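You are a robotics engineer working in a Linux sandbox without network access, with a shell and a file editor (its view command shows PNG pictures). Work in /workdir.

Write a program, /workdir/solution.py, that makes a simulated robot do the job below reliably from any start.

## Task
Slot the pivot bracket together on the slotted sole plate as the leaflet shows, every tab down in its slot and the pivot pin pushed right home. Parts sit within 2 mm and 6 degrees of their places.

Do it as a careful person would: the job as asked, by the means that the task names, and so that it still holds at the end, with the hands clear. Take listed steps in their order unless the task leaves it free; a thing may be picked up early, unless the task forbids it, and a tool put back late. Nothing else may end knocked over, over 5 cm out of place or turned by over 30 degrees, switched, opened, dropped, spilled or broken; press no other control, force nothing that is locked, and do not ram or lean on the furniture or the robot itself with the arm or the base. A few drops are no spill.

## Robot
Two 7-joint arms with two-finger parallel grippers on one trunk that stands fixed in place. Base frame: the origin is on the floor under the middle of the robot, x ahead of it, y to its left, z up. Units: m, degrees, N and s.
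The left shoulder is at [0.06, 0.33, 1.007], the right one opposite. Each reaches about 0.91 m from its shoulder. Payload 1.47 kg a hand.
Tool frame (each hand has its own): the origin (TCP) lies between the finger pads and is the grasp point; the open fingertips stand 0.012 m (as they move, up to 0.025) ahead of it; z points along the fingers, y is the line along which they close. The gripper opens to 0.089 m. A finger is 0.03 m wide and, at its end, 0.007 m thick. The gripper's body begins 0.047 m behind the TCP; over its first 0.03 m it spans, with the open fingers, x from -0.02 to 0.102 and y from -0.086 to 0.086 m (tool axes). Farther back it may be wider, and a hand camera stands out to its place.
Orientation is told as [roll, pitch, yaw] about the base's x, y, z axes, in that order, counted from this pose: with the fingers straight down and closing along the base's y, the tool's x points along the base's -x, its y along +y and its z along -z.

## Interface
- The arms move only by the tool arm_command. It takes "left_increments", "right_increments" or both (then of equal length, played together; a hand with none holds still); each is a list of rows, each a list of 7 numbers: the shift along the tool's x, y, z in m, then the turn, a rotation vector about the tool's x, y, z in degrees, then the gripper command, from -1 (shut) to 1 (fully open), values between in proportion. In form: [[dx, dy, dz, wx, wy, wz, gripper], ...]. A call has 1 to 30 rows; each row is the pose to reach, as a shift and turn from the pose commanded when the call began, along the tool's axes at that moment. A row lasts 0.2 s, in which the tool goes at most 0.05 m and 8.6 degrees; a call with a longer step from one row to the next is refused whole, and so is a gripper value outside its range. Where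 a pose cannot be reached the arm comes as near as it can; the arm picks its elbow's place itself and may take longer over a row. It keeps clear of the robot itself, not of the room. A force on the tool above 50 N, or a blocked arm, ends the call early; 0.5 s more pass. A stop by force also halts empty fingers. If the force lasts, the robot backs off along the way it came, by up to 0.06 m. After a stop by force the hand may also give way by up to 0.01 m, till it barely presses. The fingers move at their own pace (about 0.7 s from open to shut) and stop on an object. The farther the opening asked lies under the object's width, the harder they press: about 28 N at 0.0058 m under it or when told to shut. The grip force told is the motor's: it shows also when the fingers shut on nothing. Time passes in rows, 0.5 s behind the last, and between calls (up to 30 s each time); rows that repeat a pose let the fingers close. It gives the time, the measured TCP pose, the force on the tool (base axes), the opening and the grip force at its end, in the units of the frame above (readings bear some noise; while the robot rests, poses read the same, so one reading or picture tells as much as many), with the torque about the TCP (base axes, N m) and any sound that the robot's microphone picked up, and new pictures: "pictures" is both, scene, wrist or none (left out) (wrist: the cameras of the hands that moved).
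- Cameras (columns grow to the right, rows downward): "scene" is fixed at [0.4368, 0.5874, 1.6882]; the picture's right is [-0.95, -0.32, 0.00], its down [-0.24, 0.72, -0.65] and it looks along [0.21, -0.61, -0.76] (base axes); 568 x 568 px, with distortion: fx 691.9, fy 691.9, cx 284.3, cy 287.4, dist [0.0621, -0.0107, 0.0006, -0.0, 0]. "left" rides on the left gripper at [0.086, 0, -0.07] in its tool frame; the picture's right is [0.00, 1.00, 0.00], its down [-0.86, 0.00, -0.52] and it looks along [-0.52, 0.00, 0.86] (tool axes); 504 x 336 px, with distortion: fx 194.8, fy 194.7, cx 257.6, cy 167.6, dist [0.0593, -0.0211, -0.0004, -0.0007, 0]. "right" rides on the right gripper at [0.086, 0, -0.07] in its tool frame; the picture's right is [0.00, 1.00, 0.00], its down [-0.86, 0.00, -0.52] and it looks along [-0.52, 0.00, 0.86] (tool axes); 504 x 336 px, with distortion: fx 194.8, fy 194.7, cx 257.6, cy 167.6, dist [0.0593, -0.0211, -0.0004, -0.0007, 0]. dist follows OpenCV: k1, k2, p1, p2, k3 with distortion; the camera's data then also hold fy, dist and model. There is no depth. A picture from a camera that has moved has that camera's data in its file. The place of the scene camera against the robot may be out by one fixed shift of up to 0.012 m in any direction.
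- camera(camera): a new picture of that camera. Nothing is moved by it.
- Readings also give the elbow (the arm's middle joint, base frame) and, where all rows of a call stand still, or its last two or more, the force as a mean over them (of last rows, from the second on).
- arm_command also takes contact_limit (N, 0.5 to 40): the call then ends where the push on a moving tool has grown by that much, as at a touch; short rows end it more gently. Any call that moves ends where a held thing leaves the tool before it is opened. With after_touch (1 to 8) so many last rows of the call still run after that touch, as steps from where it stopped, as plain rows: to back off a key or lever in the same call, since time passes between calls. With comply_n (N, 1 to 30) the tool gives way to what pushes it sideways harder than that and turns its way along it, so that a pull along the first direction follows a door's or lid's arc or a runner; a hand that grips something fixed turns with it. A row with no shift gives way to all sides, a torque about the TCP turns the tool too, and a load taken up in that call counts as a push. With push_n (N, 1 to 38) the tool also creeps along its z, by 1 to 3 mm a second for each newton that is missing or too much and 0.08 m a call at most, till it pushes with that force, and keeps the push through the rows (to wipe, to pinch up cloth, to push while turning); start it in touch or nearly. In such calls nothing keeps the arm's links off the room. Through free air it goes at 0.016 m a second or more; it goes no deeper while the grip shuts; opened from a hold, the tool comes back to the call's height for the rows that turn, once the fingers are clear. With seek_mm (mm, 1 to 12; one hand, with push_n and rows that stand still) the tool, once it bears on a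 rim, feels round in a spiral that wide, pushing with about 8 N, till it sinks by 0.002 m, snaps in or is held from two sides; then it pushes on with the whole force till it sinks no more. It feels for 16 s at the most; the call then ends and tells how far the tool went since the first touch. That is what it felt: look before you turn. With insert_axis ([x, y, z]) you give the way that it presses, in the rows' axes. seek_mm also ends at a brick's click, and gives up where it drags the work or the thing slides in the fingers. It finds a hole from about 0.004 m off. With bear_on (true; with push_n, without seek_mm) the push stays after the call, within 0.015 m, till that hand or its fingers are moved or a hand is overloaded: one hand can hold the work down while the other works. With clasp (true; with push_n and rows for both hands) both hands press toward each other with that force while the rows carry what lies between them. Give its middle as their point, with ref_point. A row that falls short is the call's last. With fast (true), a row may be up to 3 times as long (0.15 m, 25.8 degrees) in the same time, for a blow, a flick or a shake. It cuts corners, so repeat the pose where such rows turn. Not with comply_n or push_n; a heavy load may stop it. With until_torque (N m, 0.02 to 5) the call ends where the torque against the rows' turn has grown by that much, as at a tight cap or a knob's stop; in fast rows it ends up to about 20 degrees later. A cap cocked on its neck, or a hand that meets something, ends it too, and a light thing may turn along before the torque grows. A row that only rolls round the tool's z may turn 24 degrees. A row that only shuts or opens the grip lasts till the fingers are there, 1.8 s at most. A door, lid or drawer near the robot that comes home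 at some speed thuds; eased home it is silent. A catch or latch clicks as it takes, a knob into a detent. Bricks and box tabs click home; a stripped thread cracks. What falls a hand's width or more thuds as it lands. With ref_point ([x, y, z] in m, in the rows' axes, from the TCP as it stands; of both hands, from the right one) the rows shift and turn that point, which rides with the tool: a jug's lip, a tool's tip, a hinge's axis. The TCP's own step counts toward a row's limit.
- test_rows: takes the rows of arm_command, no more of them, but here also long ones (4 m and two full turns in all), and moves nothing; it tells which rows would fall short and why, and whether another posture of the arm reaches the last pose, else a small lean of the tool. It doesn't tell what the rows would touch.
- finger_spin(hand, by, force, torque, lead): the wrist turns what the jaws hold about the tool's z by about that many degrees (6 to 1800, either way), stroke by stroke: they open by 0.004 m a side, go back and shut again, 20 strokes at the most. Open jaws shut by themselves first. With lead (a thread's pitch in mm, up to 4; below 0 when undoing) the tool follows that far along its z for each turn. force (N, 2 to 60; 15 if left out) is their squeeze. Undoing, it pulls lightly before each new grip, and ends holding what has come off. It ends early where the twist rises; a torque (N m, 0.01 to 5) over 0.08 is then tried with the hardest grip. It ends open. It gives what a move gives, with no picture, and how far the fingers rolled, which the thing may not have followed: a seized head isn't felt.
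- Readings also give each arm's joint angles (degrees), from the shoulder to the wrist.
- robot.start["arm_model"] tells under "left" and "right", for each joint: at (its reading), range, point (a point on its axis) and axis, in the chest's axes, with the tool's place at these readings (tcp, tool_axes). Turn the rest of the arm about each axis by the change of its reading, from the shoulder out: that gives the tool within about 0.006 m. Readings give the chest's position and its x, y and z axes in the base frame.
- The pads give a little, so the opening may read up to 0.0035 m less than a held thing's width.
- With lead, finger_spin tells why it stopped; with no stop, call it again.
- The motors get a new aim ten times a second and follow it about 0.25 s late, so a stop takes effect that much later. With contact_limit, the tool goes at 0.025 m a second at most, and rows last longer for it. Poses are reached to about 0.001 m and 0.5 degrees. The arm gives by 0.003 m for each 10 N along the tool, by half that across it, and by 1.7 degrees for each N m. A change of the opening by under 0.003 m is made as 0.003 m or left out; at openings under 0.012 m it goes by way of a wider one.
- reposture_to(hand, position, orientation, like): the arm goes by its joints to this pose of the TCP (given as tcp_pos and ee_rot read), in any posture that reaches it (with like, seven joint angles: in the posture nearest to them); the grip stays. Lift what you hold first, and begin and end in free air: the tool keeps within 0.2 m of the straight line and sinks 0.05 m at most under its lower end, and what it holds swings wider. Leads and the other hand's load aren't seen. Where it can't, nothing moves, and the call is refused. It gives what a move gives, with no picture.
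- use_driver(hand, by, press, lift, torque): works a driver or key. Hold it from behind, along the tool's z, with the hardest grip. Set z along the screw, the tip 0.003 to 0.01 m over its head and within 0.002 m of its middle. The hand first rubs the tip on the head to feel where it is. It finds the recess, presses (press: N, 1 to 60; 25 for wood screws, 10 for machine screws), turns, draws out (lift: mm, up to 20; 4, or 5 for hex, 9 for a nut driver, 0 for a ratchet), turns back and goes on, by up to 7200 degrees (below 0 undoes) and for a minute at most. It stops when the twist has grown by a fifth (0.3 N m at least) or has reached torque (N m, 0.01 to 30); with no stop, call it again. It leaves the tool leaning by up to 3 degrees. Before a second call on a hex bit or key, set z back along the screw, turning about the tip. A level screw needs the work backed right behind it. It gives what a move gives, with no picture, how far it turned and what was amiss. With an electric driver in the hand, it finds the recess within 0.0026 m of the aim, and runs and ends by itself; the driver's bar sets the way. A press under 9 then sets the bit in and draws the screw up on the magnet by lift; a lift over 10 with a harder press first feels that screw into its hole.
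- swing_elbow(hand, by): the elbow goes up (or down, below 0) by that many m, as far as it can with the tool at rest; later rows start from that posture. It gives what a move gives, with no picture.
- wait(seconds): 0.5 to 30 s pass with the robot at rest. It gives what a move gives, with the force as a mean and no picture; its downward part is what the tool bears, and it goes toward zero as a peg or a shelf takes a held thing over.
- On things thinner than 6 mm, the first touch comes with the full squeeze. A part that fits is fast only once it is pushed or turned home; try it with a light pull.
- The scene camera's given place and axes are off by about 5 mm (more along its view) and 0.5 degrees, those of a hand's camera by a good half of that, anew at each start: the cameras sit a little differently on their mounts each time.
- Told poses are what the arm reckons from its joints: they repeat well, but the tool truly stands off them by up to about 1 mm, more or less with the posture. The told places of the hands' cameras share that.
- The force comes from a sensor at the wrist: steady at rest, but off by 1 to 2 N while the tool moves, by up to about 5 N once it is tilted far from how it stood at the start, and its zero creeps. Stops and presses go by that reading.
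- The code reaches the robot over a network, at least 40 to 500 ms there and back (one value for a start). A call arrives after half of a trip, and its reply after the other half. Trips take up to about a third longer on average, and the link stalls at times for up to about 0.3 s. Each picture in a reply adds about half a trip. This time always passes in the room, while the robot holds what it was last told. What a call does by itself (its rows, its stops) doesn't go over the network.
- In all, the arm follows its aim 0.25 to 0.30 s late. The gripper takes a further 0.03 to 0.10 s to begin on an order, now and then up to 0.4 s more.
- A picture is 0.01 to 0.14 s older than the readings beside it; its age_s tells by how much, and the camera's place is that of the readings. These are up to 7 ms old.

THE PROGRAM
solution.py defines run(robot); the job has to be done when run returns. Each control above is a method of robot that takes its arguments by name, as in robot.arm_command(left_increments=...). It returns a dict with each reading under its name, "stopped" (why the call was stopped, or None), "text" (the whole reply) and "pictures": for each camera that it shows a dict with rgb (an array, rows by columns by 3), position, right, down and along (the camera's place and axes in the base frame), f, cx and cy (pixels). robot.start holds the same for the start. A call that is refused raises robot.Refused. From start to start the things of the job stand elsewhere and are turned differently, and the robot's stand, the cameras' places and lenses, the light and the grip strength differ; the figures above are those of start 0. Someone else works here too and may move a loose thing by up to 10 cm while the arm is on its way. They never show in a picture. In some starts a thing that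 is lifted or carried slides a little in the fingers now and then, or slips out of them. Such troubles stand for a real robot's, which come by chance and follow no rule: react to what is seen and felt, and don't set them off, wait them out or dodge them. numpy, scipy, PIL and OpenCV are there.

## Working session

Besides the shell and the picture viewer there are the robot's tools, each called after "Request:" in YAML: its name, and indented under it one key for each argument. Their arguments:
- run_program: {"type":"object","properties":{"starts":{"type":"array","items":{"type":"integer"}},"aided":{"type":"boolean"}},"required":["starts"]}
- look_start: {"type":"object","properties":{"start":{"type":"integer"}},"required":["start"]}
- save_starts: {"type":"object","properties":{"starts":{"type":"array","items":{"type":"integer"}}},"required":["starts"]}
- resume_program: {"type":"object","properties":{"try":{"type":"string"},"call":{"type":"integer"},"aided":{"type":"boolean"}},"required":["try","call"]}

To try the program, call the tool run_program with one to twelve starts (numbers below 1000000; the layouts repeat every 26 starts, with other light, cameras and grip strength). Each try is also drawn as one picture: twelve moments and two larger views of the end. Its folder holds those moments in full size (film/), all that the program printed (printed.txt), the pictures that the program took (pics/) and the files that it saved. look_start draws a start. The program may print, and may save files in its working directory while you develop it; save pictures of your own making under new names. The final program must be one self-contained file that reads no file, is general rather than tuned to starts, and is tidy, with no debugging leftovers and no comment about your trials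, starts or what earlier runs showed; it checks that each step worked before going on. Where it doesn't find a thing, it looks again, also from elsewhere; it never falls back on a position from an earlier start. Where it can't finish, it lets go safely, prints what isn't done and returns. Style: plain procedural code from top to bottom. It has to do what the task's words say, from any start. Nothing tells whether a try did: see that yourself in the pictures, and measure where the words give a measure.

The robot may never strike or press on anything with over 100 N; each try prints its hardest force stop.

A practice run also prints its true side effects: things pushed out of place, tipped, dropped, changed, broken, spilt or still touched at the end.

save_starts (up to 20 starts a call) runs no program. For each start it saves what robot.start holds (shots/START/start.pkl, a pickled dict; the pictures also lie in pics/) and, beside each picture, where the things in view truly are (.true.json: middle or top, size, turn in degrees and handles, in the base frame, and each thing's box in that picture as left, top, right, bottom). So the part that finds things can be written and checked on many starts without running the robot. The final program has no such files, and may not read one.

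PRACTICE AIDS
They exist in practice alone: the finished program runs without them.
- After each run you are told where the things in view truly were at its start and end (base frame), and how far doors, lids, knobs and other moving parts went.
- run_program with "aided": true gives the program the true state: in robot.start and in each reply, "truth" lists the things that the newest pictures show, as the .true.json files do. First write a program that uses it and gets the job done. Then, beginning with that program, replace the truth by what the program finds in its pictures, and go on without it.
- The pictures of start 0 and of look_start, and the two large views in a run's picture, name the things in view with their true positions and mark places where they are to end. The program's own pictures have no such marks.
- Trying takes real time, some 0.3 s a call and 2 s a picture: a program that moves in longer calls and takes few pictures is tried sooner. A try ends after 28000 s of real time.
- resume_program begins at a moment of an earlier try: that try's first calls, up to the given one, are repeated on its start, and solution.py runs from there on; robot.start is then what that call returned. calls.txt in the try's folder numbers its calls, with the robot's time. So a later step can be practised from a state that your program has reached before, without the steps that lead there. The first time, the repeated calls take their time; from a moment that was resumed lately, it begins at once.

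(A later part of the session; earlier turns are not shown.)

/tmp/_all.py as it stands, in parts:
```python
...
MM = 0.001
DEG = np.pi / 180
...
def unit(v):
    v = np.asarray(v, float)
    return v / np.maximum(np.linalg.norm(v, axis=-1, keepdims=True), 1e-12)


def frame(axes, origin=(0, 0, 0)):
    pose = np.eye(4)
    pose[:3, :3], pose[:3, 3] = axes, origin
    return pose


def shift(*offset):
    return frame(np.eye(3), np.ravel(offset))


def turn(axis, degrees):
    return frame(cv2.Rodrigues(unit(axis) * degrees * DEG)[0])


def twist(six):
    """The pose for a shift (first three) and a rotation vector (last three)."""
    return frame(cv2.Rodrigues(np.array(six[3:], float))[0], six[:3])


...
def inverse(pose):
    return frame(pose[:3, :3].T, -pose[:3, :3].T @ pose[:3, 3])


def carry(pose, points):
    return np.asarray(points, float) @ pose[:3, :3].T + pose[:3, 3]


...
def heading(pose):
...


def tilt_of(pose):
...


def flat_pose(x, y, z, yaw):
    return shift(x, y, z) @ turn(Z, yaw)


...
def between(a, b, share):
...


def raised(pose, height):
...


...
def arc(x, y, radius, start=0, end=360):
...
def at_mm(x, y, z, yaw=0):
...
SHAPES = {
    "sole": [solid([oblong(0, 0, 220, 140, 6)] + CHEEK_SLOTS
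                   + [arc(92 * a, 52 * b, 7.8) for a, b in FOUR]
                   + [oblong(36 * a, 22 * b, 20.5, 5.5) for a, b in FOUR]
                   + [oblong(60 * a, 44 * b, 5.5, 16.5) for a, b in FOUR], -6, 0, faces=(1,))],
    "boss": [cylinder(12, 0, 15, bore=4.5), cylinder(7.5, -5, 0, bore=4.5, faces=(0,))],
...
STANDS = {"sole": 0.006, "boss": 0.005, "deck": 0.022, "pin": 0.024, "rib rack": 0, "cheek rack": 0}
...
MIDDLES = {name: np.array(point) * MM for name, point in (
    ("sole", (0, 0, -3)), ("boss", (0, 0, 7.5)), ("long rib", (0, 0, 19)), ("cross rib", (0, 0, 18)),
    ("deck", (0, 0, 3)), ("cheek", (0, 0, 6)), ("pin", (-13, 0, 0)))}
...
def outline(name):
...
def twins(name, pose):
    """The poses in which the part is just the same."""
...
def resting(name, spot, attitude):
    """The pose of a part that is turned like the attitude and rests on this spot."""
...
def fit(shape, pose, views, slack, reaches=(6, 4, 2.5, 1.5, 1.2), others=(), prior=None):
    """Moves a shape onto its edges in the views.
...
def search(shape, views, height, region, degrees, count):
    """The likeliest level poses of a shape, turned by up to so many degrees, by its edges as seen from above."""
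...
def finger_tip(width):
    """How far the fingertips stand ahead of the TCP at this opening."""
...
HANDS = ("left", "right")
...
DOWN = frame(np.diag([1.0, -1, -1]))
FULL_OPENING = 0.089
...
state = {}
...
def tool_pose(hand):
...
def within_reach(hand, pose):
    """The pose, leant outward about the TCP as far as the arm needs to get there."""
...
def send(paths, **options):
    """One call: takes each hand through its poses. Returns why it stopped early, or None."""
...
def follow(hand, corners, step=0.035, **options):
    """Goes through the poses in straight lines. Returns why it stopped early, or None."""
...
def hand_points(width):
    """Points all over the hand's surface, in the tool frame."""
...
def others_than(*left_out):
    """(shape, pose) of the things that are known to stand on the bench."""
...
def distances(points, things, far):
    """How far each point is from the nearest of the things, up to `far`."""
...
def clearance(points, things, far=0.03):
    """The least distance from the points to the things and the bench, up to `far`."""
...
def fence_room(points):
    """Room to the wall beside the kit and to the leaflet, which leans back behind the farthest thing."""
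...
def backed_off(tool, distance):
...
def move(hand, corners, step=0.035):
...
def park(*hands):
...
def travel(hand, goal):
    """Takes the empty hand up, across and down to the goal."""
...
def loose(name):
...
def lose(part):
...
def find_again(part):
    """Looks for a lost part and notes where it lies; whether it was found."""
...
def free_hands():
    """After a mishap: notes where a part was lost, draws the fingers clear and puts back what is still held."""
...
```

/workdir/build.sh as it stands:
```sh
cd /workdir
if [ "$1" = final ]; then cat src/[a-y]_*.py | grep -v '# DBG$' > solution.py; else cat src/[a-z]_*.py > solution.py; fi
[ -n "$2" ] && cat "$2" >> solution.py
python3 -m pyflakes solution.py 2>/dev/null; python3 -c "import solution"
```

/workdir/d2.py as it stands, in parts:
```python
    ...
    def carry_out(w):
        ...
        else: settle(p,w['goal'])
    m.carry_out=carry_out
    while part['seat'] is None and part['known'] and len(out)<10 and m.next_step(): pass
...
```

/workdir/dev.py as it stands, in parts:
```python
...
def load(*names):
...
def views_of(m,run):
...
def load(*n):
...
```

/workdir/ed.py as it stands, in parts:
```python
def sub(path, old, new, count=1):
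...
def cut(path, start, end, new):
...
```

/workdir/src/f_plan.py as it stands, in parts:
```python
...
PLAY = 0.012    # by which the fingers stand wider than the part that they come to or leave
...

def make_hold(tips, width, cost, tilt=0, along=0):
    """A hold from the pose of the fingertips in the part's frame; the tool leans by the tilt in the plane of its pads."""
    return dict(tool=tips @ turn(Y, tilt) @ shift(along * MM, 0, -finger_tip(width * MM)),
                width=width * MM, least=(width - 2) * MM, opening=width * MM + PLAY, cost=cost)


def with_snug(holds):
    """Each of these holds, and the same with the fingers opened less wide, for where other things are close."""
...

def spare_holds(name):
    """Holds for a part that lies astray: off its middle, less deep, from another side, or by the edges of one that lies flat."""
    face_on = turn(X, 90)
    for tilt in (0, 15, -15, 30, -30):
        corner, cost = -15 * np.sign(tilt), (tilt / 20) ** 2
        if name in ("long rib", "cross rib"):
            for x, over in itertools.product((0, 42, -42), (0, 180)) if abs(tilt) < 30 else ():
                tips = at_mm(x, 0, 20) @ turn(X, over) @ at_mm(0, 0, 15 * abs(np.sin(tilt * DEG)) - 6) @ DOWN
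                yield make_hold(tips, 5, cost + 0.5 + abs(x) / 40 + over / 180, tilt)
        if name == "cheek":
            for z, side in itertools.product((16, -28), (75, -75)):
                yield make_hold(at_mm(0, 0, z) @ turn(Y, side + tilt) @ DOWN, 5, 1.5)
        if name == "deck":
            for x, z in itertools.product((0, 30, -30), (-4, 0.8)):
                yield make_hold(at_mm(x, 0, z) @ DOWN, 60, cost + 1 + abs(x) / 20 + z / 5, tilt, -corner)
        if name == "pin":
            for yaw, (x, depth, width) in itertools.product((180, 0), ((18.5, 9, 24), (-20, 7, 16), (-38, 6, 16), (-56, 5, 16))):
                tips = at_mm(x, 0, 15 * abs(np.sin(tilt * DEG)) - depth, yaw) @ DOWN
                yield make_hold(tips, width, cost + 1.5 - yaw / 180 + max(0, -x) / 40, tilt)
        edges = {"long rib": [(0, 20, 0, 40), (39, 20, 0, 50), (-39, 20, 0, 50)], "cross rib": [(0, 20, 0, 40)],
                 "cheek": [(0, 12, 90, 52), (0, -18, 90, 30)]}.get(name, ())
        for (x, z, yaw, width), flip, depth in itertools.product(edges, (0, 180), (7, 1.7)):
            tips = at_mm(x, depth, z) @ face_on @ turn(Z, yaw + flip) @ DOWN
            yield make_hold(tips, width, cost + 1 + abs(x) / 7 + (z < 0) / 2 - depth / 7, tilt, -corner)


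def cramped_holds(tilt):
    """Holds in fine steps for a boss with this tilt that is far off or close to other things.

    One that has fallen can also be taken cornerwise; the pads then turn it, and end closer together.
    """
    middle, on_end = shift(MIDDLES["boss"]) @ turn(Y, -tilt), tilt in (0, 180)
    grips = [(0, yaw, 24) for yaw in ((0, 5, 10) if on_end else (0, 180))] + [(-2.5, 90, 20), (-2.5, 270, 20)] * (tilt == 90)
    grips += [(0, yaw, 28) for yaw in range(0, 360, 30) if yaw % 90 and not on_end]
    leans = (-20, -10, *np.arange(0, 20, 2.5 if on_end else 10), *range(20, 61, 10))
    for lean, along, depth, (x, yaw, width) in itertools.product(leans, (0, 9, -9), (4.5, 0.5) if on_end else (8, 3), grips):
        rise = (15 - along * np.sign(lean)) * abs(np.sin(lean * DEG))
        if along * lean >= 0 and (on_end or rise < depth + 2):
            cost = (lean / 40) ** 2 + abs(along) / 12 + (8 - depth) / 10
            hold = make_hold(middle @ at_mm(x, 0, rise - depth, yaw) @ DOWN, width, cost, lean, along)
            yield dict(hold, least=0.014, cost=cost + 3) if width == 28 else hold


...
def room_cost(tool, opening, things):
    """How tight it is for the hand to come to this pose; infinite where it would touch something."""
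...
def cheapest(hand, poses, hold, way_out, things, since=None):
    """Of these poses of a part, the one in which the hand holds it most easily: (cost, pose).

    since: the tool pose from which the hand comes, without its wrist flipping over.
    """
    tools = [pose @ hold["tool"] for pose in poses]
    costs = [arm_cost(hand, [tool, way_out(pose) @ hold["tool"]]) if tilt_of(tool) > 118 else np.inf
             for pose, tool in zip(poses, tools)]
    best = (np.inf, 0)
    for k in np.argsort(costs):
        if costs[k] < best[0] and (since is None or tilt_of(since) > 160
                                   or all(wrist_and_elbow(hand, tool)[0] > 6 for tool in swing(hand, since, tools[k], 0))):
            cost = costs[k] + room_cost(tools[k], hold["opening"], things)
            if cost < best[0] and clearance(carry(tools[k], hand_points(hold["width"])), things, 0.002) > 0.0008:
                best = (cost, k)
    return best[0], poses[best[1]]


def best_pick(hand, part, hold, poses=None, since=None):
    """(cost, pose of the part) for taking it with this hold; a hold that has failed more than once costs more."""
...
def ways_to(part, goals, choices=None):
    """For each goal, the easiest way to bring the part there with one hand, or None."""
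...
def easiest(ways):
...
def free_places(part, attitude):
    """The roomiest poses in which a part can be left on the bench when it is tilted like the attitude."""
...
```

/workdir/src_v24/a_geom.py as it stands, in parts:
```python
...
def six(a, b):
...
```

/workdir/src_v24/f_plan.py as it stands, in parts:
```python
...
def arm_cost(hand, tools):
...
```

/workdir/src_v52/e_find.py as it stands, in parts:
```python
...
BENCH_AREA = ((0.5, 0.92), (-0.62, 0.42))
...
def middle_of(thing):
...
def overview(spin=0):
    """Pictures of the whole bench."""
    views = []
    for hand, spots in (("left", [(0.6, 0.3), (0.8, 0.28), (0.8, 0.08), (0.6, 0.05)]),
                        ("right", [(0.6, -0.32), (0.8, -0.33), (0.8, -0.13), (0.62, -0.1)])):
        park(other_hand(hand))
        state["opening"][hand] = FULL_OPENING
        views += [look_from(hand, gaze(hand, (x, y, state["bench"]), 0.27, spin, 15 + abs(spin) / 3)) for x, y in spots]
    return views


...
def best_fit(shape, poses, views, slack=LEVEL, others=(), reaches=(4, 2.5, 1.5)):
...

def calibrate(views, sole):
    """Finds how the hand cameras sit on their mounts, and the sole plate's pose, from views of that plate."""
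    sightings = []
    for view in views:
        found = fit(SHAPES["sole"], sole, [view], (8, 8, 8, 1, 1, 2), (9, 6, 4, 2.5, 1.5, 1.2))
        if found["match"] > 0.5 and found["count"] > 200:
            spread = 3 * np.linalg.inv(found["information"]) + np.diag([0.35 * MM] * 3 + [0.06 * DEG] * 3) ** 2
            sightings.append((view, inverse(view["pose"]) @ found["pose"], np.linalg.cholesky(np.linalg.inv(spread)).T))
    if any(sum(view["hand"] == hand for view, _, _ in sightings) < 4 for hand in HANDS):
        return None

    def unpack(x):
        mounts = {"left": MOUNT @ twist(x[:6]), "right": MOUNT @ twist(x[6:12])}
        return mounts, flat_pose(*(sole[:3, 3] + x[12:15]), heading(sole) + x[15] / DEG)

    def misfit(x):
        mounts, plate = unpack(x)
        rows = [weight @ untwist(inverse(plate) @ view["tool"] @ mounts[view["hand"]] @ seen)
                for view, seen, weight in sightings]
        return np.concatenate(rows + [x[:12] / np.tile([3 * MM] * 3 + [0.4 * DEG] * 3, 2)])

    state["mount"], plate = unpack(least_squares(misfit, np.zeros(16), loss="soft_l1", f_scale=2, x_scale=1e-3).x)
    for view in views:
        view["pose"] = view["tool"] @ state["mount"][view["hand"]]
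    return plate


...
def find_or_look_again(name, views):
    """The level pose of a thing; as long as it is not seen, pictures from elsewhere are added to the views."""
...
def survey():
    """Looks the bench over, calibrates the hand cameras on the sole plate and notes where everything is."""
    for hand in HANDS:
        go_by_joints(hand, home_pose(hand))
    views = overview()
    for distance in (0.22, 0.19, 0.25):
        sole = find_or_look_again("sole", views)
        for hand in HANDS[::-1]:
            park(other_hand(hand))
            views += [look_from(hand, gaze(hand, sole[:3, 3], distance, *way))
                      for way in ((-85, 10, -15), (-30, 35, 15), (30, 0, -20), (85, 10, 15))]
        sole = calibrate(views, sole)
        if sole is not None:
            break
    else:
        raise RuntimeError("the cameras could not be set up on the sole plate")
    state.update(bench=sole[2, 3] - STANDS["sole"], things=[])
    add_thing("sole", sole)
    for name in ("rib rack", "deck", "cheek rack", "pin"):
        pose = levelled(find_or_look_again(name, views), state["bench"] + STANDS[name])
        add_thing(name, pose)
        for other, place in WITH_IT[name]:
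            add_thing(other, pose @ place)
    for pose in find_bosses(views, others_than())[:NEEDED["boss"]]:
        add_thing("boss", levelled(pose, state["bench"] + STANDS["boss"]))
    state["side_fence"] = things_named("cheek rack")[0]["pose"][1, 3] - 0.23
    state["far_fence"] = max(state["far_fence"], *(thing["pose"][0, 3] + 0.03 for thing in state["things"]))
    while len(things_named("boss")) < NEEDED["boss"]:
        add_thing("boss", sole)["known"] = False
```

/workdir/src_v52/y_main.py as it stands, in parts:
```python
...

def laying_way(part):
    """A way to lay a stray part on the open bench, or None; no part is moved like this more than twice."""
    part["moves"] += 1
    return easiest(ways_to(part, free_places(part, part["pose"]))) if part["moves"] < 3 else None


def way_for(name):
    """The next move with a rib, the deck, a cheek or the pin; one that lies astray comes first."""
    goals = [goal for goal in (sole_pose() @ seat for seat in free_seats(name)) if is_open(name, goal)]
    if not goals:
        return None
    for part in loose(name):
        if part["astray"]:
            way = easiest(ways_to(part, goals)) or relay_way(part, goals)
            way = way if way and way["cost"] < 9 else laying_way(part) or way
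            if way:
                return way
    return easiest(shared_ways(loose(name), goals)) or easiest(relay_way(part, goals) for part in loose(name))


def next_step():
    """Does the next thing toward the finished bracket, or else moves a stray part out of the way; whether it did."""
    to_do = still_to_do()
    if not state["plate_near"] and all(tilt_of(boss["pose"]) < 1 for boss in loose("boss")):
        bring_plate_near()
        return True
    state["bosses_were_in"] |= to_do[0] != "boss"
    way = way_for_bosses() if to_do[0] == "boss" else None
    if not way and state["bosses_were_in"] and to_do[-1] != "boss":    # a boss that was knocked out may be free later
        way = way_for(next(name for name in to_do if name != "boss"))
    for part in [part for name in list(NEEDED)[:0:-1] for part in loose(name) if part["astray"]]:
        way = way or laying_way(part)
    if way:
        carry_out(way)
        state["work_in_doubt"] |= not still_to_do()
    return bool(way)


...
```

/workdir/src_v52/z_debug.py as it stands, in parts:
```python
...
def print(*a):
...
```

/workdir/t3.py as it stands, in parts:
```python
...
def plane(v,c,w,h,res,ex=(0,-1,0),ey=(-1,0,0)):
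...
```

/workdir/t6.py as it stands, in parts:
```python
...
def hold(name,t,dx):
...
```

View /workdir/v/a.png

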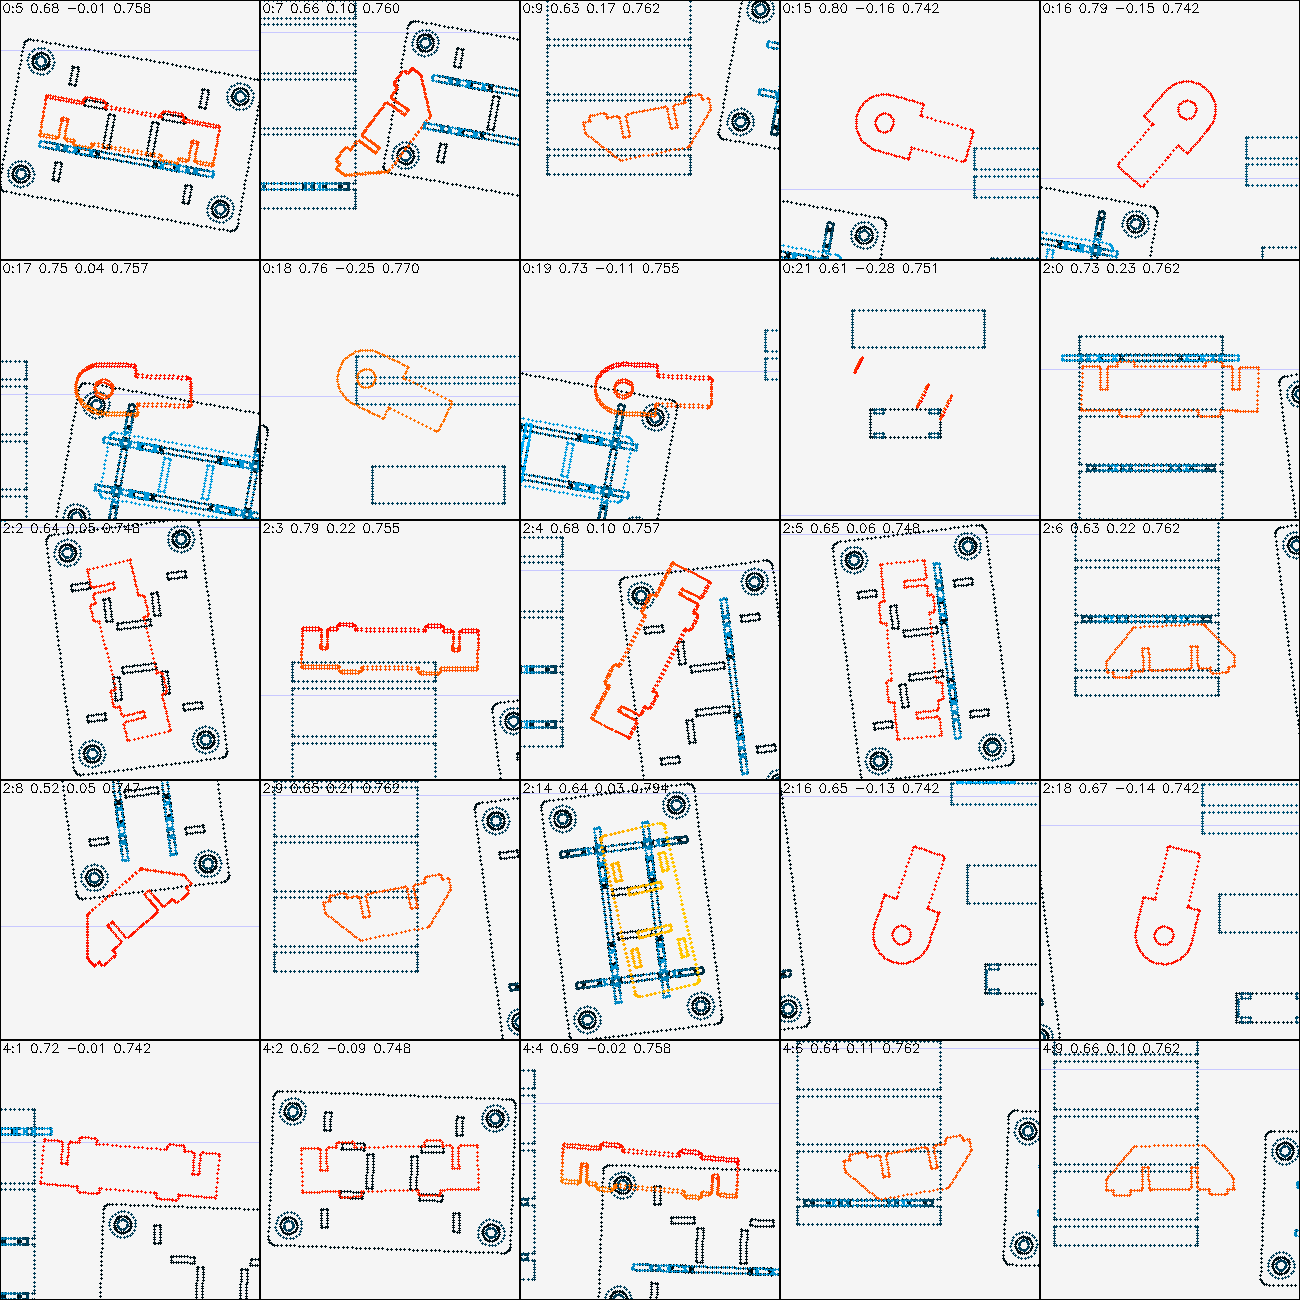

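```bash
cd /workdir && cat v/A0.txt v/A1.txt | awk '{n[$2]++; if($3=="FAIL")f[$2]++} END{for(k in n)print k,f[k]+0,n[k]}'; cp -r src src_v53 && python3 - <<'E'
from ed import sub, cut
# ---- the sole plate before calibration
sub("e_find.py", '''def calibrate(views, sole):
    """Finds how the hand cameras sit on their mounts, and the sole plate's pose, from views of that plate."""
    sightings = []
    for view in views:
        found = fit(SHAPES["sole"], sole, [view], (8, 8, 8, 1, 1, 2), (9, 6, 4, 2.5, 1.5, 1.2))
        if found["match"] > 0.5 and found["count"] > 200:
            spread = 3 * np.linalg.inv(found["information"]) + np.diag([0.35 * MM] * 3 + [0.06 * DEG] * 3) ** 2
            sightings.append((view, inverse(view["pose"]) @ found["pose"], np.linalg.cholesky(np.linalg.inv(spread)).T))
    if any(''', '''def sole_sightings(views, sole):
    """(view, pose in the camera's frame, weight) for each view that shows the sole plate near this pose."""
    sightings = []
    for view in views:
        found = best_fit(SHAPES["sole"], [raised(sole, height) for height in (0, 0.008, -0.008)], [view],
                         (8, 8, 8, 1, 1, 2), reaches=(9, 6, 4, 2.5, 1.5, 1.2))
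        if found["match"] > 0.5 and found["count"] > 200:
            spread = 3 * np.linalg.inv(found["information"]) + np.diag([0.35 * MM] * 3 + [0.06 * DEG] * 3) ** 2
            sightings.append((view, inverse(view["pose"]) @ found["pose"], np.linalg.cholesky(np.linalg.inv(spread)).T))
    return sightings


def spot_sole(views):
    """Roughly where the sole plate lies, or None. Cameras that are not calibrated disagree, so each view counts alone."""
    for pose in search(SHAPES["sole"], views, state["bench"] + STANDS["sole"], BENCH_AREA, 180, 6):
        if len(sole_sightings(views, pose)) > 1:
            return pose
    return None


def calibrate(views, sole):
    """Finds how the hand cameras sit on their mounts, and the sole plate's pose, from views of that plate."""
    sightings = sole_sightings(views, sole)
    if any(''')
sub("e_find.py", "x[:12] / np.tile([3 * MM] * 3 + [0.4 * DEG] * 3, 2)", "x[:12] / np.tile([3 * MM, 3 * MM, 6 * MM] + [0.4 * DEG] * 3, 2)")
sub("e_find.py", '''    views = overview()
    for distance in (0.22, 0.19, 0.25):
        sole = find_or_look_again("sole", views)
        for hand in HANDS[::-1]:
''', '''    views = []
    for spin, distance in ((0, 0.22), (-45, 0.19), (45, 0.25)):
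        views += overview(spin)
        sole = spot_sole(views)
        if sole is None:
            continue
        for hand in HANDS[::-1]:
''')
# ---- holds
sub("f_plan.py", '''def make_hold(tips, width, cost, tilt=0, along=0):
    """A hold from the pose of the fingertips in the part's frame; the tool leans by the tilt in the plane of its pads."""
    return dict(tool=tips @ turn(Y, tilt) @ shift(along * MM, 0, -finger_tip(width * MM)),
                width=width * MM, least=(width - 2) * MM, opening=width * MM + PLAY, cost=cost)
''', '''def make_hold(tips, width, cost, tilt=0, along=0, roll=0):
    """A hold from the pose of the fingertips in the part's frame.

    The tool leans by the tilt in the plane of its pads, and by the roll across it, so that they meet the part askew.
    """
    sin, cos = abs(np.sin(roll * DEG)), np.cos(roll * DEG)
    if width > 24:
        tips, width = tips @ turn(X, roll) @ at_mm(0, 0, width / 2 * sin), width * cos + 5 * sin
    else:
        tips = tips @ at_mm(0, 0, -8) @ turn(X, roll) @ at_mm(0, 0, 8)
    return dict(tool=tips @ turn(Y, tilt) @ shift(along * MM, 0, -finger_tip(width * MM)), cost=cost + abs(roll) / 10,
                width=width * MM, least=(width - 2 - 10 * sin) * MM, opening=width * MM + PLAY + 0.015 * sin * (width == 5))
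''')
cut("f_plan.py", "def spare_holds(name):", "def cramped_holds", '''def edge_holds(name, depths=(7, 3.5, 1.7, 0.7), roll=0):
    """Holds by the edges of a plate that lies on its face; the fingertips go so many mm past its middle plane."""
    places = {"long rib": [(0, 20, 0, 40), (39, 20, 0, 50), (-39, 20, 0, 50), (71.5, 20, 0, 40), (-71.5, 20, 0, 40)],
              "cross rib": [(0, 20, 0, 40)], "cheek": [(0, 12, 90, 52), (0, -18, 90, 30)],
              "deck": [(0, 0, 0, 60), (30, 0, 0, 60), (-30, 0, 0, 60)], "pin": []}[name]
    face_on = at_mm(0, 0, 3) if name == "deck" else turn(X, 90)
    for (x, y, yaw, width), flip, depth, tilt in itertools.product(places, (0, 180), depths, (0, 15, -15, 30, -30, 42, -42)):
        cost = (tilt / 20) ** 2 + 1 + abs(x) / (20 if name == "deck" else 7) + (y < 0) / 2 - depth / 7 + (depth < 1)
        yield make_hold(face_on @ at_mm(x, y, -depth, yaw + flip) @ DOWN, width, cost, tilt, 15 * np.sign(tilt), roll)


def spare_holds(name, roll=0):
    """Holds for a part that lies astray: off its middle, less deep, from another side or by its edges."""
    for tilt in (0, 15, -15, 30, -30):
        rise, cost = 15 * abs(np.sin(tilt * DEG)), (tilt / 20) ** 2
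        if name in ("long rib", "cross rib"):
            for x, over in itertools.product((0, 42, -42), (0, 180)) if abs(tilt) < 30 else ():
                tips = at_mm(x, 0, 20) @ turn(X, over) @ at_mm(0, 0, rise - 6) @ DOWN
                yield make_hold(tips, 5, cost + 0.5 + abs(x) / 40 + over / 180, tilt, roll=roll)
        if name == "cheek":
            for z, side in itertools.product((16, -28), (75, -75)):
                yield make_hold(at_mm(0, 0, z) @ turn(Y, side + tilt) @ DOWN, 5, 1.5, roll=roll)
        if name == "pin":
            for yaw, (x, depth, width) in itertools.product((180, 0), ((18.5, 9, 24), (-20, 7, 16), (-38, 6, 16), (-56, 5, 16))):
                yield make_hold(at_mm(x, 0, rise - depth, yaw) @ DOWN, width, cost + 1.5 - yaw / 180 + max(0, -x) / 40, tilt, roll=roll)
    yield from edge_holds(name, roll=roll)


''')
sub("f_plan.py", "things, 0.002) > 0.0008:", "things, 0.002) > 0.0005:")
E
cat > src/h_stray.py <<'E'


# ---------------------------------------------------------------- dragging a plate that cannot be gripped where it lies

DRAG_GAP = 0.024
DRAG_STEPS = [(a, b, 0) for a in (-1, 0, 1) for b in (-1, 0, 1) if a or b] + [(0, 0, 1), (0, 0, -1)]


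def upper_face(name, pose):
    """The direction, in a plate's own frame, in which its upper face looks."""
    across = Z if name == "deck" else Y
    return across * np.copysign(1, pose[2, :3] @ across)


def lying_flat(name, pose, things):
    """The pose of a plate that has sunk flat onto what is under its middle: the bench, the work or a rack."""
    middle, face = carry(pose, MIDDLES[name]), pose[:3, :3] @ upper_face(name, pose)
    floors = state["bench"] + np.array([52, 28, 22, 20, 6, 0]) * MM
    ring = np.array(arc(*middle[:2], 0.009))[::3]
    probes = np.array([(*point, floor - MM) for floor in floors for point in ring])
    bears = (distances(probes, things, 0.001).reshape(len(floors), -1) < 0.0005).mean(1) > 0.6
    floor = max(floors[bears & (floors < middle[2])], default=state["bench"])
    attitude = twist(np.r_[0, 0, 0, unit(np.cross(face, Z)) * np.arccos(min(1, face[2]))]) @ pose
    return resting(name, np.r_[middle[:2], floor], attitude)


def drag_route(part):
    """The shortest way, as poses, over which a plate slides to where it is easy to take by its edges; or None."""
    name, start, things = part["name"], part["pose"], others_than(part)
    rim = outline(name)[(outline(name) - MIDDLES[name]) @ upper_face(name, start) > 0.002]
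    needs = np.clip(distances(carry(start, rim), things, 0.004) - 0.0005, 0.0001, 0.0035)
    easy = [dict(hold, opening=min(hold["opening"] + 0.008, FULL_OPENING)) for hold in edge_holds(name, [1.2]) if hold["cost"] < 3.5]

    def fits(pose, needs):
        points = carry(pose, rim)
        return fence_room(points) > -0.06 and points[:, 0].min() > 0.48 and np.all(distances(points, things, 0.004) > needs)

    queue, seen = [(0, (0, 0, 0), [start])], {(0, 0, 0)}
    while queue and len(seen) < 5000:
        length, cell, route = heapq.heappop(queue)
        flat = lying_flat(name, route[-1], things)
        if length and fits(flat, 0.004 - 1e-6):
            route = route[:-1] + [flat]
            if any(best_pick(hand, part, hold, twins(name, flat))[0] < 3 for hold in easy for hand in HANDS):
                return route
        middle = carry(route[-1], MIDDLES[name])
        for step in DRAG_STEPS:
            there = tuple(np.add(cell, step))
            if there not in seen:
                seen.add(there)
                pose = shift(middle + 0.012 * np.r_[step[:2], 0]) @ turn(Z, 15 * step[2]) @ shift(-middle) @ route[-1]
                if fits(pose, needs) and middle[0] + 0.012 * step[0] < max(middle[0] + MM, state["far_fence"] - 0.05):
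                    heapq.heappush(queue, (length + np.linalg.norm(step) + abs(step[2]) / 2, there, route + [pose]))
    return None


def drag_way(part):
    """A way to drag a plate with two fingertips on its face as far along its route as an arm can; or None."""
    name, things, points = part["name"], others_than(part), hand_points(DRAG_GAP)
    if name == "pin" or part["pose"][2, :3] @ upper_face(name, part["pose"]) < 0.5:
        return None
    route, ways = drag_route(part), []
    along = Z if name == "cheek" else X
    places = [flat_pose(*carry(pose, MIDDLES[name]) + 0.003 * Z, np.arctan2(*(pose[1::-1, :3] @ along)) / DEG) for pose in route or ()]
    for hand, yaw, lean in itertools.product(HANDS, range(0, 360, 15), (15, 28, 40, 52)) if route else ():
        corner = turn(Z, yaw) @ DOWN @ turn(Y, lean) @ shift(0.015, 0, -finger_tip(DRAG_GAP))
        tools = list(itertools.takewhile(
            lambda tool: arm_cost(hand, [tool, raised(tool, 0.03)]) < np.inf and fence_room(carry(tool, points)) > 0
            and clearance(carry(raised(tool, 0.002), points), things, 0.004) > 0.003, (place @ corner for place in places[:15])))
        if len(tools) > 1 and room_cost(raised(tools[0], 0.002), DRAG_GAP, things) < np.inf:
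            cost = max(arm_cost(hand, [tool]) for tool in tools) + (lean / 40) ** 2 + 3 * (len(places[:15]) - len(tools))
            ways.append(dict(cost=cost, part=part, hand=hand, touch=tools, goal=route[len(tools) - 1]))
    return easiest(ways)


def drag(way):
    part, hand, tools = way["part"], way["hand"], way["touch"]
    print("   == drag", part["name"], hand, len(tools), np.round(middle_of(part), 3), "lean", round(180 - tilt_of(tools[0])), "cost %.1f" % way["cost"], "to", np.round(carry(way["goal"], MIDDLES[part["name"]]), 3), six(part["pose"], way["goal"]))  # DBG
    park(*HANDS)
    state["opening"][hand] = DRAG_GAP
    travel(hand, within_reach(hand, backed_off(tools[0], 0.04)))
    lose(part)
    if not follow(hand, [backed_off(tools[0], -0.006)], contact_limit=4):
        raise RuntimeError("the fingertips missed the " + part["name"])
    first = tool_pose(hand)
    poses = [shift((first - tools[0])[:2, 3], ) for _ in ()]
    poses = [between(a, b, share) for a, b in zip(tools, tools[1:]) for share in (0.5, 1)]
    send({hand: [raised(pose, first[2, 3] - pose[2, 3]) for pose in [first, first] + poses]},
         push_n=9, insert_axis=(-Z @ first[:3, :3]).tolist())
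    part["pose"], state["work_in_doubt"] = way["goal"], True
    move(hand, [within_reach(hand, backed_off(tool_pose(hand), 0.04))], step=0.015)
E
python3 - <<'E'
from ed import sub, cut
sub("h_stray.py", '''    poses = [shift((first - tools[0])[:2, 3], ) for _ in ()]
''', '')
cut("y_main.py", "def laying_way(part):", "def way_for(name)", '''def laying_way(part):
    """A way to bring a stray part to where it lies more openly, or None; no part is moved like this more than six times."""
    part["moves"] += 1
    if part["moves"] > 6:
        return None
    goals = free_places(part, part["pose"])
    askew = (hold for roll in (12, -12, 24, -24) for hold in spare_holds(part["name"], roll))
    return easiest(ways_to(part, goals)) or drag_way(part) or easiest(ways_to(part, goals, with_snug(askew)))


''')
sub("y_main.py", '''    if way:
        carry_out(way)
        state''', '''    if way:
        (drag if "touch" in way else carry_out)(way)
        state''')
E
sed -i 's/    m.carry_out=carry_out$/    m.carry_out=m.drag=carry_out/' d2.py
export OMP_NUM_THREADS=1 OPENBLAS_NUM_THREADS=1; sh build.sh; F=$(grep -h FAIL v/A0.txt | head -25 | cut -d' ' -f1); python3 d2.py B0 $(echo $F | cut -d' ' -f1-13) & python3 d2.py B1 $(echo $F | cut -d' ' -f14-25); wait; cat v/B0.txt v/B1.txt
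```

```text
cross_rib 51 156
cheek 80 156
long_rib 69 156
pin 5 77
deck 12 78
0:5 long_rib FAIL 0.678 -0.014 0.758 63  13s
0:7 cross_rib FAIL 0.661 0.099 0.760 82 cr:1.2 8s
0:9 cross_rib OK 0.631 0.167 0.762 90 R:4.4 2s
0:15 cheek OK 0.804 -0.156 0.742 90 R:6.5 2s
0:16 cheek OK 0.794 -0.146 0.742 90 R:5.3 3s
0:17 cheek OK 0.754 0.036 0.757 82 D:0.8 R:4.7 8s
0:18 cheek OK 0.756 -0.245 0.770 90 R:2.5 2s
0:19 cheek OK 0.733 -0.110 0.755 90 D:0.1 R:5.0 6s
0:21 pin FAIL 0.614 -0.282 0.751 60  5s
2:0 long_rib OK 0.731 0.228 0.762 90 >:17.9 R:3.6 16s
2:2 long_rib OK 0.639 0.052 0.748 90 R:3.9 8s
2:3 long_rib OK 0.792 0.221 0.755 120 D:1.0 D:0.5 R:8.7 12s
2:4 long_rib OK 0.678 0.101 0.757 109 D:0.1 R:3.7 14s
2:5 long_rib FAIL 0.645 0.058 0.748 90  28s
2:6 cross_rib OK 0.632 0.224 0.762 90 D:1.3 R:5.0 6s
2:8 cross_rib FAIL 0.515 0.054 0.747 85 cr:1.2 14s
2:9 cross_rib OK 0.646 0.205 0.762 90 R:6.6 2s
2:14 deck OK 0.644 0.030 0.794 7 :1.2 0s
2:16 cheek OK 0.647 -0.128 0.742 90 R:3.1 5s
2:18 cheek OK 0.673 -0.135 0.742 90 R:4.3 4s
4:1 long_rib OK 0.725 -0.006 0.742 90 >:7.9 R:6.1 14s
4:2 long_rib OK 0.622 -0.088 0.748 90 R:4.5 14s
4:4 long_rib OK 0.689 -0.025 0.758 55 D:0.1 R:4.7 15s
4:6 cross_rib OK 0.640 0.107 0.762 90 D:0.2 R:4.5 7s
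4:9 cross_rib OK 0.658 0.105 0.762 90 R:5.2 3s
```

```bash
cd /workdir && cat snip.py; grep -n "look #\|== " runs/049_start203/log.txt | sed -n 17,60p | cut -c1-100 | grep -B1 "==" | head -24; cat > cont.py <<'E'
def run2():
    global drag_route
    park(*HANDS)
    for name in ("cheek", "long rib", "deck"):
        part = loose(name)[0]
        try:
            carry_out(easiest(ways_to(part, free_places(part, turn(part["pose"][:3, 0], 20 * (name != "deck")) @ part["pose"]))))
            find_again(part)
            for dx, dy, yaw in ((0.03, 0, 0), (-0.03, 0, 30), (0, 0.0, -30)):
                a = part["pose"]; c = middle_of(part)
                drag_route = lambda part: [shift(c + s * np.array([dx, dy, 0])) @ turn(Z, yaw * s) @ shift(-c) @ a for s in np.linspace(0, 1, 4)]
                way = drag_way(part)
                if not way: print("no way", name, np.round(c, 3), round(tilt_of(a))); continue
                drag(way); find_again(part)
                d = part["pose"] @ inverse(a)
                print(name, np.round(c, 3), "asked", dx, dy, yaw, len(way["touch"]), "lean", round(180 - tilt_of(way["touch"][0])), "got", np.round(middle_of(part) - c, 3), round(heading(d)), round(tilt_of(d)))
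        except Exception as e:
            print("ERR", name, repr(e)[:200]); free_hands()
    park(*HANDS)
E
```

```text
# ---- forced drops (development only)
_rng = np.random.default_rng()
DROPS = {}
_carry0 = carry_to
def carry_to(hand, goal, lift):
    part = state["held"][hand][0]; name = part["name"]
    if not DROPS.get(name) or part["astray"]:
        return _carry0(hand, goal, lift)
    DROPS[name] -= 1
    start = raised(tool_pose(hand), lift); legs = carrying_legs(hand, start, goal)
    n = len(legs[0]) + len(legs[-1]); k = int(_rng.integers(n // 6, n - 2))
    move(hand, [start, legs[0][0]], step=0.01)
    leg = legs[0]
    if k >= len(leg):
        move(hand, leg[2:-1:2] + leg[-1:], step=0.018); k -= len(leg); leg = legs[-1]; move(hand, leg[:1], step=0.01)
    k = max(0, min(k, len(leg) - 3))
    move(hand, leg[2:k:2] + leg[k:k + 1], step=0.018)
    part["pose"] = held_pose(hand); del state["held"][hand]
    state["opening"][hand] = min(FULL_OPENING, finger_gap(hand) + 0.045)
    follow(hand, leg[k + 1:k + 4] + [leg[min(k + 3, len(leg) - 1)]] * 2)
    _dbg("   DROP", name, np.round(part["pose"][:3, 3], 3), state["reading"].get("heard"))
    raise RuntimeError("forced drop of " + name)
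_begin1 = begin
def begin(robot):
    _begin1(robot); DROPS.clear()
    DROPS[str(_rng.choice(["long rib", "cross rib"]))] = 1
    DROPS[str(_rng.choice(["deck", "cheek", "pin"]))] = 1
59:      look #21 right
60:   == boss right [0.604 0.077 0.745] lean 5 w 0.024 cost 0.9 to [ 0.555 -0.105  0.746]
--
92:      look #24 right
94:   == boss left [0.696 0.083 0.745] lean 5 w 0.024 cost 0.9 to [ 0.537 -0.002  0.746]
--
127:      look #27 left
129:   == boss right [ 0.831 -0.074  0.745] lean 30 w 0.024 cost 2.8 to [0.718 0.03  0.746]
--
163:      look #30 right
165:   == boss right [ 0.838 -0.216  0.745] lean 20 w 0.024 cost 3.3 to [ 0.736 -0.071  0.746]
--
215:      look #43 right
217:   == boss right [ 0.798 -0.114  0.745] lean 20 w 0.024 cost 1.4 to [ 0.736 -0.072  0.746]
--
249:      look #46 right
251:   == long rib left [0.71  0.194 0.751] lean 5 w 0.005 cost 1.3 to [ 0.64  -0.058  0.746]
--
299:      look #51 left
301:   == long rib left [0.76  0.194 0.751] lean 10 w 0.005 cost 2.5 to [ 0.633 -0.016  0.746]
```

```bash
cd /workdir && python3 mkres.py 049_start203 21 cont.py
```

```text
62 141.9 s camera
```

Request:
resume_program:
  try: "049_start203"
  call: 62

```text
start 203: the program ran to its end; ended at 603 s after 202 calls; force stops 0; side effects: none; picture: runs/054_start203/film.png
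truly, at the start (base frame, m): slotted sole plate middle [0.654, -0.064, 0.743], turned 10.0 degrees; long rib middle [0.71, 0.195, 0.771], turned -90.0 degrees; sloped cross rib middle [0.61, 0.195, 0.769], turned -90.0 degrees; round-topped cheek plate middle [0.765, -0.247, 0.799], turned -90.0 degrees; long rib middle [0.76, 0.195, 0.771], turned -90.0 degrees; sloped cross rib middle [0.66, 0.195, 0.769], turned -90.0 degrees; round-topped cheek plate middle [0.765, -0.333, 0.799], turned -90.0 degrees; narrow deck plate middle [0.67, -0.29, 0.765], turned -90.0 degrees; threaded weld boss middle [0.839, -0.216, 0.75], turned 10.0 degrees; threaded weld boss middle [0.697, 0.083, 0.75], turned -176.0 degrees; threaded weld boss middle [0.832, -0.074, 0.75], turned 35.0 degrees; threaded weld boss middle [0.604, 0.077, 0.75], turned -3.0 degrees; pivot pin middle [0.584, -0.29, 0.764], turned 0.0 degrees; orange star knob middle [0.57, 0.585, 0.754], turned 0.0 degrees; blue stop pin middle [0.587, 0.516, 0.768], turned -90.0 degrees; red spacer block middle [0.575, 0.684, 0.75], turned -90.0 degrees
truly, at the end (base frame, m): slotted sole plate middle [0.637, -0.037, 0.743], turned 10.0 degrees; long rib middle [0.544, 0.142, 0.742], turned -58.0 degrees; sloped cross rib middle [0.61, 0.195, 0.769], turned -90.0 degrees; round-topped cheek plate middle [0.765, -0.247, 0.799], turned -90.0 degrees; long rib middle [0.76, 0.195, 0.771], turned -90.0 degrees; sloped cross rib middle [0.66, 0.195, 0.769], turned -90.0 degrees; round-topped cheek plate middle [0.714, -0.212, 0.742], turned 2.0 degrees; narrow deck plate middle [0.666, -0.29, 0.765], turned -84.0 degrees; threaded weld boss middle [0.839, -0.216, 0.75], turned 10.0 degrees; threaded weld boss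 middle [0.697, 0.083, 0.75], turned -176.0 degrees; threaded weld boss middle [0.832, -0.074, 0.75], turned 35.0 degrees; threaded weld boss middle [0.614, 0.081, 0.75], turned -2.0 degrees; pivot pin middle [0.584, -0.29, 0.764], turned 0.0 degrees; blue stop pin middle [0.587, 0.404, 0.768], turned -90.0 degrees; blue stop pin middle [0.587, 0.46, 0.768], turned -90.0 degrees; blue stop pin middle [0.643, 0.404, 0.768], turned -90.0 degrees
  part seen cheek [ 0.71 -0.18] 6 3305 [0.79, 0.79, 0.79, 0.79, 0.79, 0.79, 0.79, 0.79] (1178, array([ 0.715, -0.221,  0.759]), 90)
  part seen cheek [ 0.73 -0.22] 6 3731 [0.75, 0.75, 0.75, 0.75, 0.75, 0.75, 0.75, 0.75] (1066, array([ 0.717, -0.22 ,  0.758]), 90)
cheek [ 0.715 -0.221  0.759] asked 0.03 0 0 2 lean 28 got [ 0.002  0.001 -0.001] 1 3
no way cheek [ 0.717 -0.22   0.758] 90
  part seen cheek [ 0.72 -0.22] 6 4057 [0.8, 0.8, 0.8, 0.8, 0.8, 0.8, 0.8, 0.8] (816, array([ 0.714, -0.215,  0.743]), 90)
cheek [ 0.717 -0.22   0.758] asked 0 0.0 -30 3 lean 28 got [-0.004  0.005 -0.014] 1 33
  part seen long rib [0.55 0.14] 6 3715 [0.78, 0.78, 0.78, 0.78, 0.78, 0.78, 0.78, 0.78] (1653, array([0.549, 0.143, 0.743]), 90)
  part seen long rib [0.58 0.14] 6 4308 [0.77, 0.77, 0.77, 0.77, 0.77, 0.77, 0.77, 0.77] (1530, array([0.565, 0.143, 0.743]), 90)
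long rib [0.549 0.143 0.743] asked 0.03 0 0 4 lean 15 got [ 0.016 -0.     0.   ] -3 0
  part seen long rib [0.53 0.14] 6 3434 [0.78, 0.78, 0.78, 0.78, 0.78, 0.78, 0.78, 0.78] (1686, array([0.541, 0.142, 0.743]), 91)
long rib [0.565 0.143 0.743] asked -0.03 0 30 4 lean 15 got [-0.024 -0.001 -0.   ] 45 179
  part seen long rib [0.54 0.14] 6 3605 [0.76, 0.76, 0.76, 0.76, 0.76, 0.76, 0.76, 0.76] (1625, array([0.542, 0.142, 0.743]), 91)
long rib [0.541 0.142 0.743] asked 0 0.0 -30 4 lean 15 got [ 0.001  0.    -0.   ] 64 178
ERR deck TypeError("'NoneType' object is not subscriptable")
```

```bash
cd /workdir && grep -A7 "== drag" runs/054_start203/log.txt | grep -v "look #" | cut -c1-215 | sed 's/ q7.*pred[^{]*/ /' | head -50; python3 - <<'E'
from dev import *
m=load(*"abcdefghy"); V=views_of(m,'054_start203'); last=None
for k,v in enumerate(V):
    for t in v['things']:
        if t['name']=='long rib' and t['astray']:
            p=t['pose']; s=(round(np.degrees(np.arctan2(p[1,0],p[0,0]))%180),m.middle_of(t).round(3).tolist())
            if s!=last: print(k,s); last=s
E
```

```text
   == drag cheek right 2 [ 0.715 -0.221  0.759] lean 28 cost 7.3 to [ 0.725 -0.221  0.759] [7.93 6.1  0.1  0.   0.   0.  ]
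       221.0 r n3 [ 0.678 -0.2    0.95 ] e[ 0.   0.7 -0.5] a0.1 F[0.3, 0.0, -0.2] T[0.02, 0.04, 0.0] w88.7 
       228.1 r n13 [ 0.716 -0.221  0.831] e[0.  0.9 1.2] a0.2 F[-0.1, 0.3, 0.1] T[-0.02, 0.01, -0.02] w23.5 
       230.8 r n2 [ 0.716 -0.221  0.785] e[1.6 0.3 7.6] a0.2 F[0.4, 0.1, 0.2] T[-0.03, 0.02, -0.02] w23.5 {'contact_limit': 4} stopped in row 2 (right hand): the force on the
         >> stopped in row 2 (right hand) the force on the tool changed by as much as was asked; the commanded pose now lies on the row's line, as far along as the tool got
       232.2 r n4 [ 0.726 -0.221  0.793] e[-0.4  0.3 -4.9] a0.5 F[0.6, 0.3, 3.9] T[-0.07, 0.02, -0.01] w23.5 {'push_n': 9} 
       233.5 r n3 [ 0.726 -0.221  0.828] e[-1.  -0.5 -3.8] a0.2 F[0.2, 0.1, -0.1] T[0.0, 0.03, -0.01] w23.5 
       235.8 r n4 [ 0.725 -0.221  0.95 ] e[ 0.6  0.3 -0.8] a0.0 F[0.2, 0.1, 0.0] T[0.0, 0.03, -0.01] w23.5 
--
   == drag cheek right 3 [ 0.717 -0.22   0.758] lean 28 cost 4.3 to [ 0.717 -0.22   0.758] [  1.7    1.16   0.36  11.28 -16.52  -0.06]
       282.9 r n2 [ 0.709 -0.223  0.95 ] e[ 0.1  0.3 -0.8] a0.3 F[-0.2, 0.3, 0.3] T[-0.04, -0.01, 0.0] w88.7 
       289.3 r n14 [ 0.719 -0.22   0.83 ] e[0.8 0.7 0.3] a0.3 F[0.4, 0.0, -0.2] T[0.01, 0.04, 0.0] w23.5 
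       291.8 r n2 [ 0.719 -0.22   0.784] e[ 0.6 -0.5  8.4] a0.3 F[0.6, 0.0, 0.3] T[0.0, -0.01, 0.01] w23.5 {'contact_limit': 4} stopped in row 2 (right hand): the force on th
         >> stopped in row 2 (right hand) the force on the tool changed by as much as was asked; the commanded pose now lies on the row's line, as far along as the tool got
       293.7 r n6 [ 0.719 -0.22   0.792] e[ 2.7 -1.  -1.7] a1.0 F[2.9, -2.0, 8.5] T[-0.17, 0.02, 0.06] w24.1 {'push_n': 9} 
       295.1 r n3 [ 0.721 -0.222  0.831] e[-3.6  2.1 -8. ] a0.6 F[0.2, 0.2, -0.1] T[-0.02, 0.02, -0.01] w23.5 
       296.8 r n4 [ 0.718 -0.22   0.95 ] e[ 0.1 -0.3  0.5] a0.1 F[0.2, 0.2, 0.1] T[-0.01, 0.04, -0.01] w23.5 
--
   == drag long rib left 4 [0.549 0.143 0.743] lean 15 cost 2.1 to [0.579 0.143 0.743] [-8.41  0.17 28.8   0.    0.    0.  ]
       424.7 r n3 [0.534 0.107 0.95 ] e[ 0.1 -0.9 -0.4] a0.1 F[0.1, -0.2, -0.1] T[0.04, 0.0, 0.0] w88.4 
       434.9 l n29 [0.541 0.141 0.814] e[-0.8 -0.5 -0.4] a0.3 F[0.7, 0.8, -0.3] T[-0.12, 0.11, 0.01] w24.4 
       437.6 l n2 [0.541 0.141 0.768] e[-0.1  0.1  4.5] a0.2 F[0.6, 0.9, -0.2] T[-0.14, 0.07, 0.02] w24.4 {'contact_limit': 4} stopped in row 2 (left hand): the force on the 
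         >> stopped in row 2 (left hand) the force on the tool changed by as much as was asked; the commanded pose now lies on the row's line, as far along as the tool got
       439.9 l n8 [0.571 0.141 0.773] e[-1.8 -2.4  0.2] a0.2 F[-6.1, 0.5, 11.0] T[-0.16, 0.18, 0.05] w24.1 {'push_n': 9} 
       441.1 l n3 [0.569 0.139 0.813] e[ 1.   1.9 -4.6] a0.2 F[0.5, 1.1, -0.6] T[-0.15, 0.08, 0.03] w24.1 
       447.6 l n25 [0.585 0.209 0.866] e[ 0.9 -0.2  0.1] a0.3 F[-0.6, 1.6, -0.6] T[-0.24, -0.08, 0.07] w88.7 
--
   == drag long rib left 4 [0.565 0.143 0.743] lean 15 cost 0.8 to [0.535 0.143 0.743] [ -2.66   0.01 -26.66  -0.02  30.     0.01]
       485.6 r n3 [0.562 0.108 0.95 ] e[0.2 0.3 0.4] a0.1 F[-0.1, 0.0, 0.0] T[0.04, -0.01, 0.01] w88.4 
       494.2 l n22 [0.561 0.136 0.815] e[-0.4 -0.3  0.1] a0.3 F[0.0, 0.9, -0.5] T[-0.13, -0.01, 0.02] w23.5 
       496.9 l n2 [0.561 0.136 0.769] e[0.5 0.2 4.4] a0.2 F[0.0, 0.9, -0.1] T[-0.14, 0.01, 0.0] w23.5 {'contact_limit': 4} stopped in row 2 (left hand): the force on the tool
         >> stopped in row 2 (left hand) the force on the tool changed by as much as was asked; the commanded pose now lies on the row's line, as far along as the tool got
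       499.2 l n8 [0.535 0.135 0.773] e[ 4.  -0.5 -0.2] a0.9 F[2.7, -0.4, 7.7] T[-0.1, -0.08, 0.05] w24.1 {'push_n': 9} 
       500.4 l n3 [0.538 0.134 0.813] e[-4.2  0.5 -6.3] a0.6 F[0.2, 0.7, -0.6] T[-0.12, 0.0, 0.0] w23.5 
       504.6 l n14 [0.543 0.208 0.866] e[-0.1 -0.2 -0. ] a0.2 F[-0.3, 1.3, -0.6] T[-0.21, -0.03, 0.05] w88.4 
--
   == drag long rib left 4 [0.541 0.142 0.743] lean 15 cost 0.4 to [0.541 0.142 0.743] [-9.5  -0.04  2.54  0.08 29.99  0.77]
       542.9 r n3 [0.52  0.106 0.95 ] e[-0.4 -0.5 -0.2] a0.1 F[0.2, -0.5, 0.2] T[0.07, 0.04, 0.04] w88.4 
       550.9 l n17 [0.547 0.148 0.814] e[ 0.2  0.4 -0.2] a0.1 F[0.3, 0.2, 0.3] T[-0.04, 0.06, 0.03] w24.1 
       553.5 l n2 [0.547 0.148 0.768] e[ 0.4 -0.3  4.9] a0.1 F[0.5, 0.4, 1.1] T[-0.01, 0.06, 0.01] w24.1 {'contact_limit': 4} stopped in row 2 (left hand): the force on the too
         >> stopped in row 2 (left hand) the force on the tool changed by as much as was asked; the commanded pose now lies on the row's line, as far along as the tool got
       555.8 l n8 [0.549 0.144 0.773] e[-0.1 -1.3 -0.1] a0.5 F[-2.4, 0.0, 7.2] T[-0.01, 0.12, 0.04] w24.4 {'push_n': 9} 
       557.0 l n3 [0.549 0.143 0.813] e[-0.6  1.4 -4.3] a0.0 F[-0.1, 0.0, 0.2] T[0.01, 0.0, 0.01] w24.1 
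       561.0 l n13 [0.549 0.207 0.866] e[ 0.6 -0.1  0.8] a0.1 F[-0.6, 1.2, -0.6] T[-0.2, -0.07, 0.07] w88.7 
26 (106, [0.579, 0.143, 0.743])
32 (133, [0.535, 0.143, 0.743])
38 (92, [0.541, 0.142, 0.743])
```

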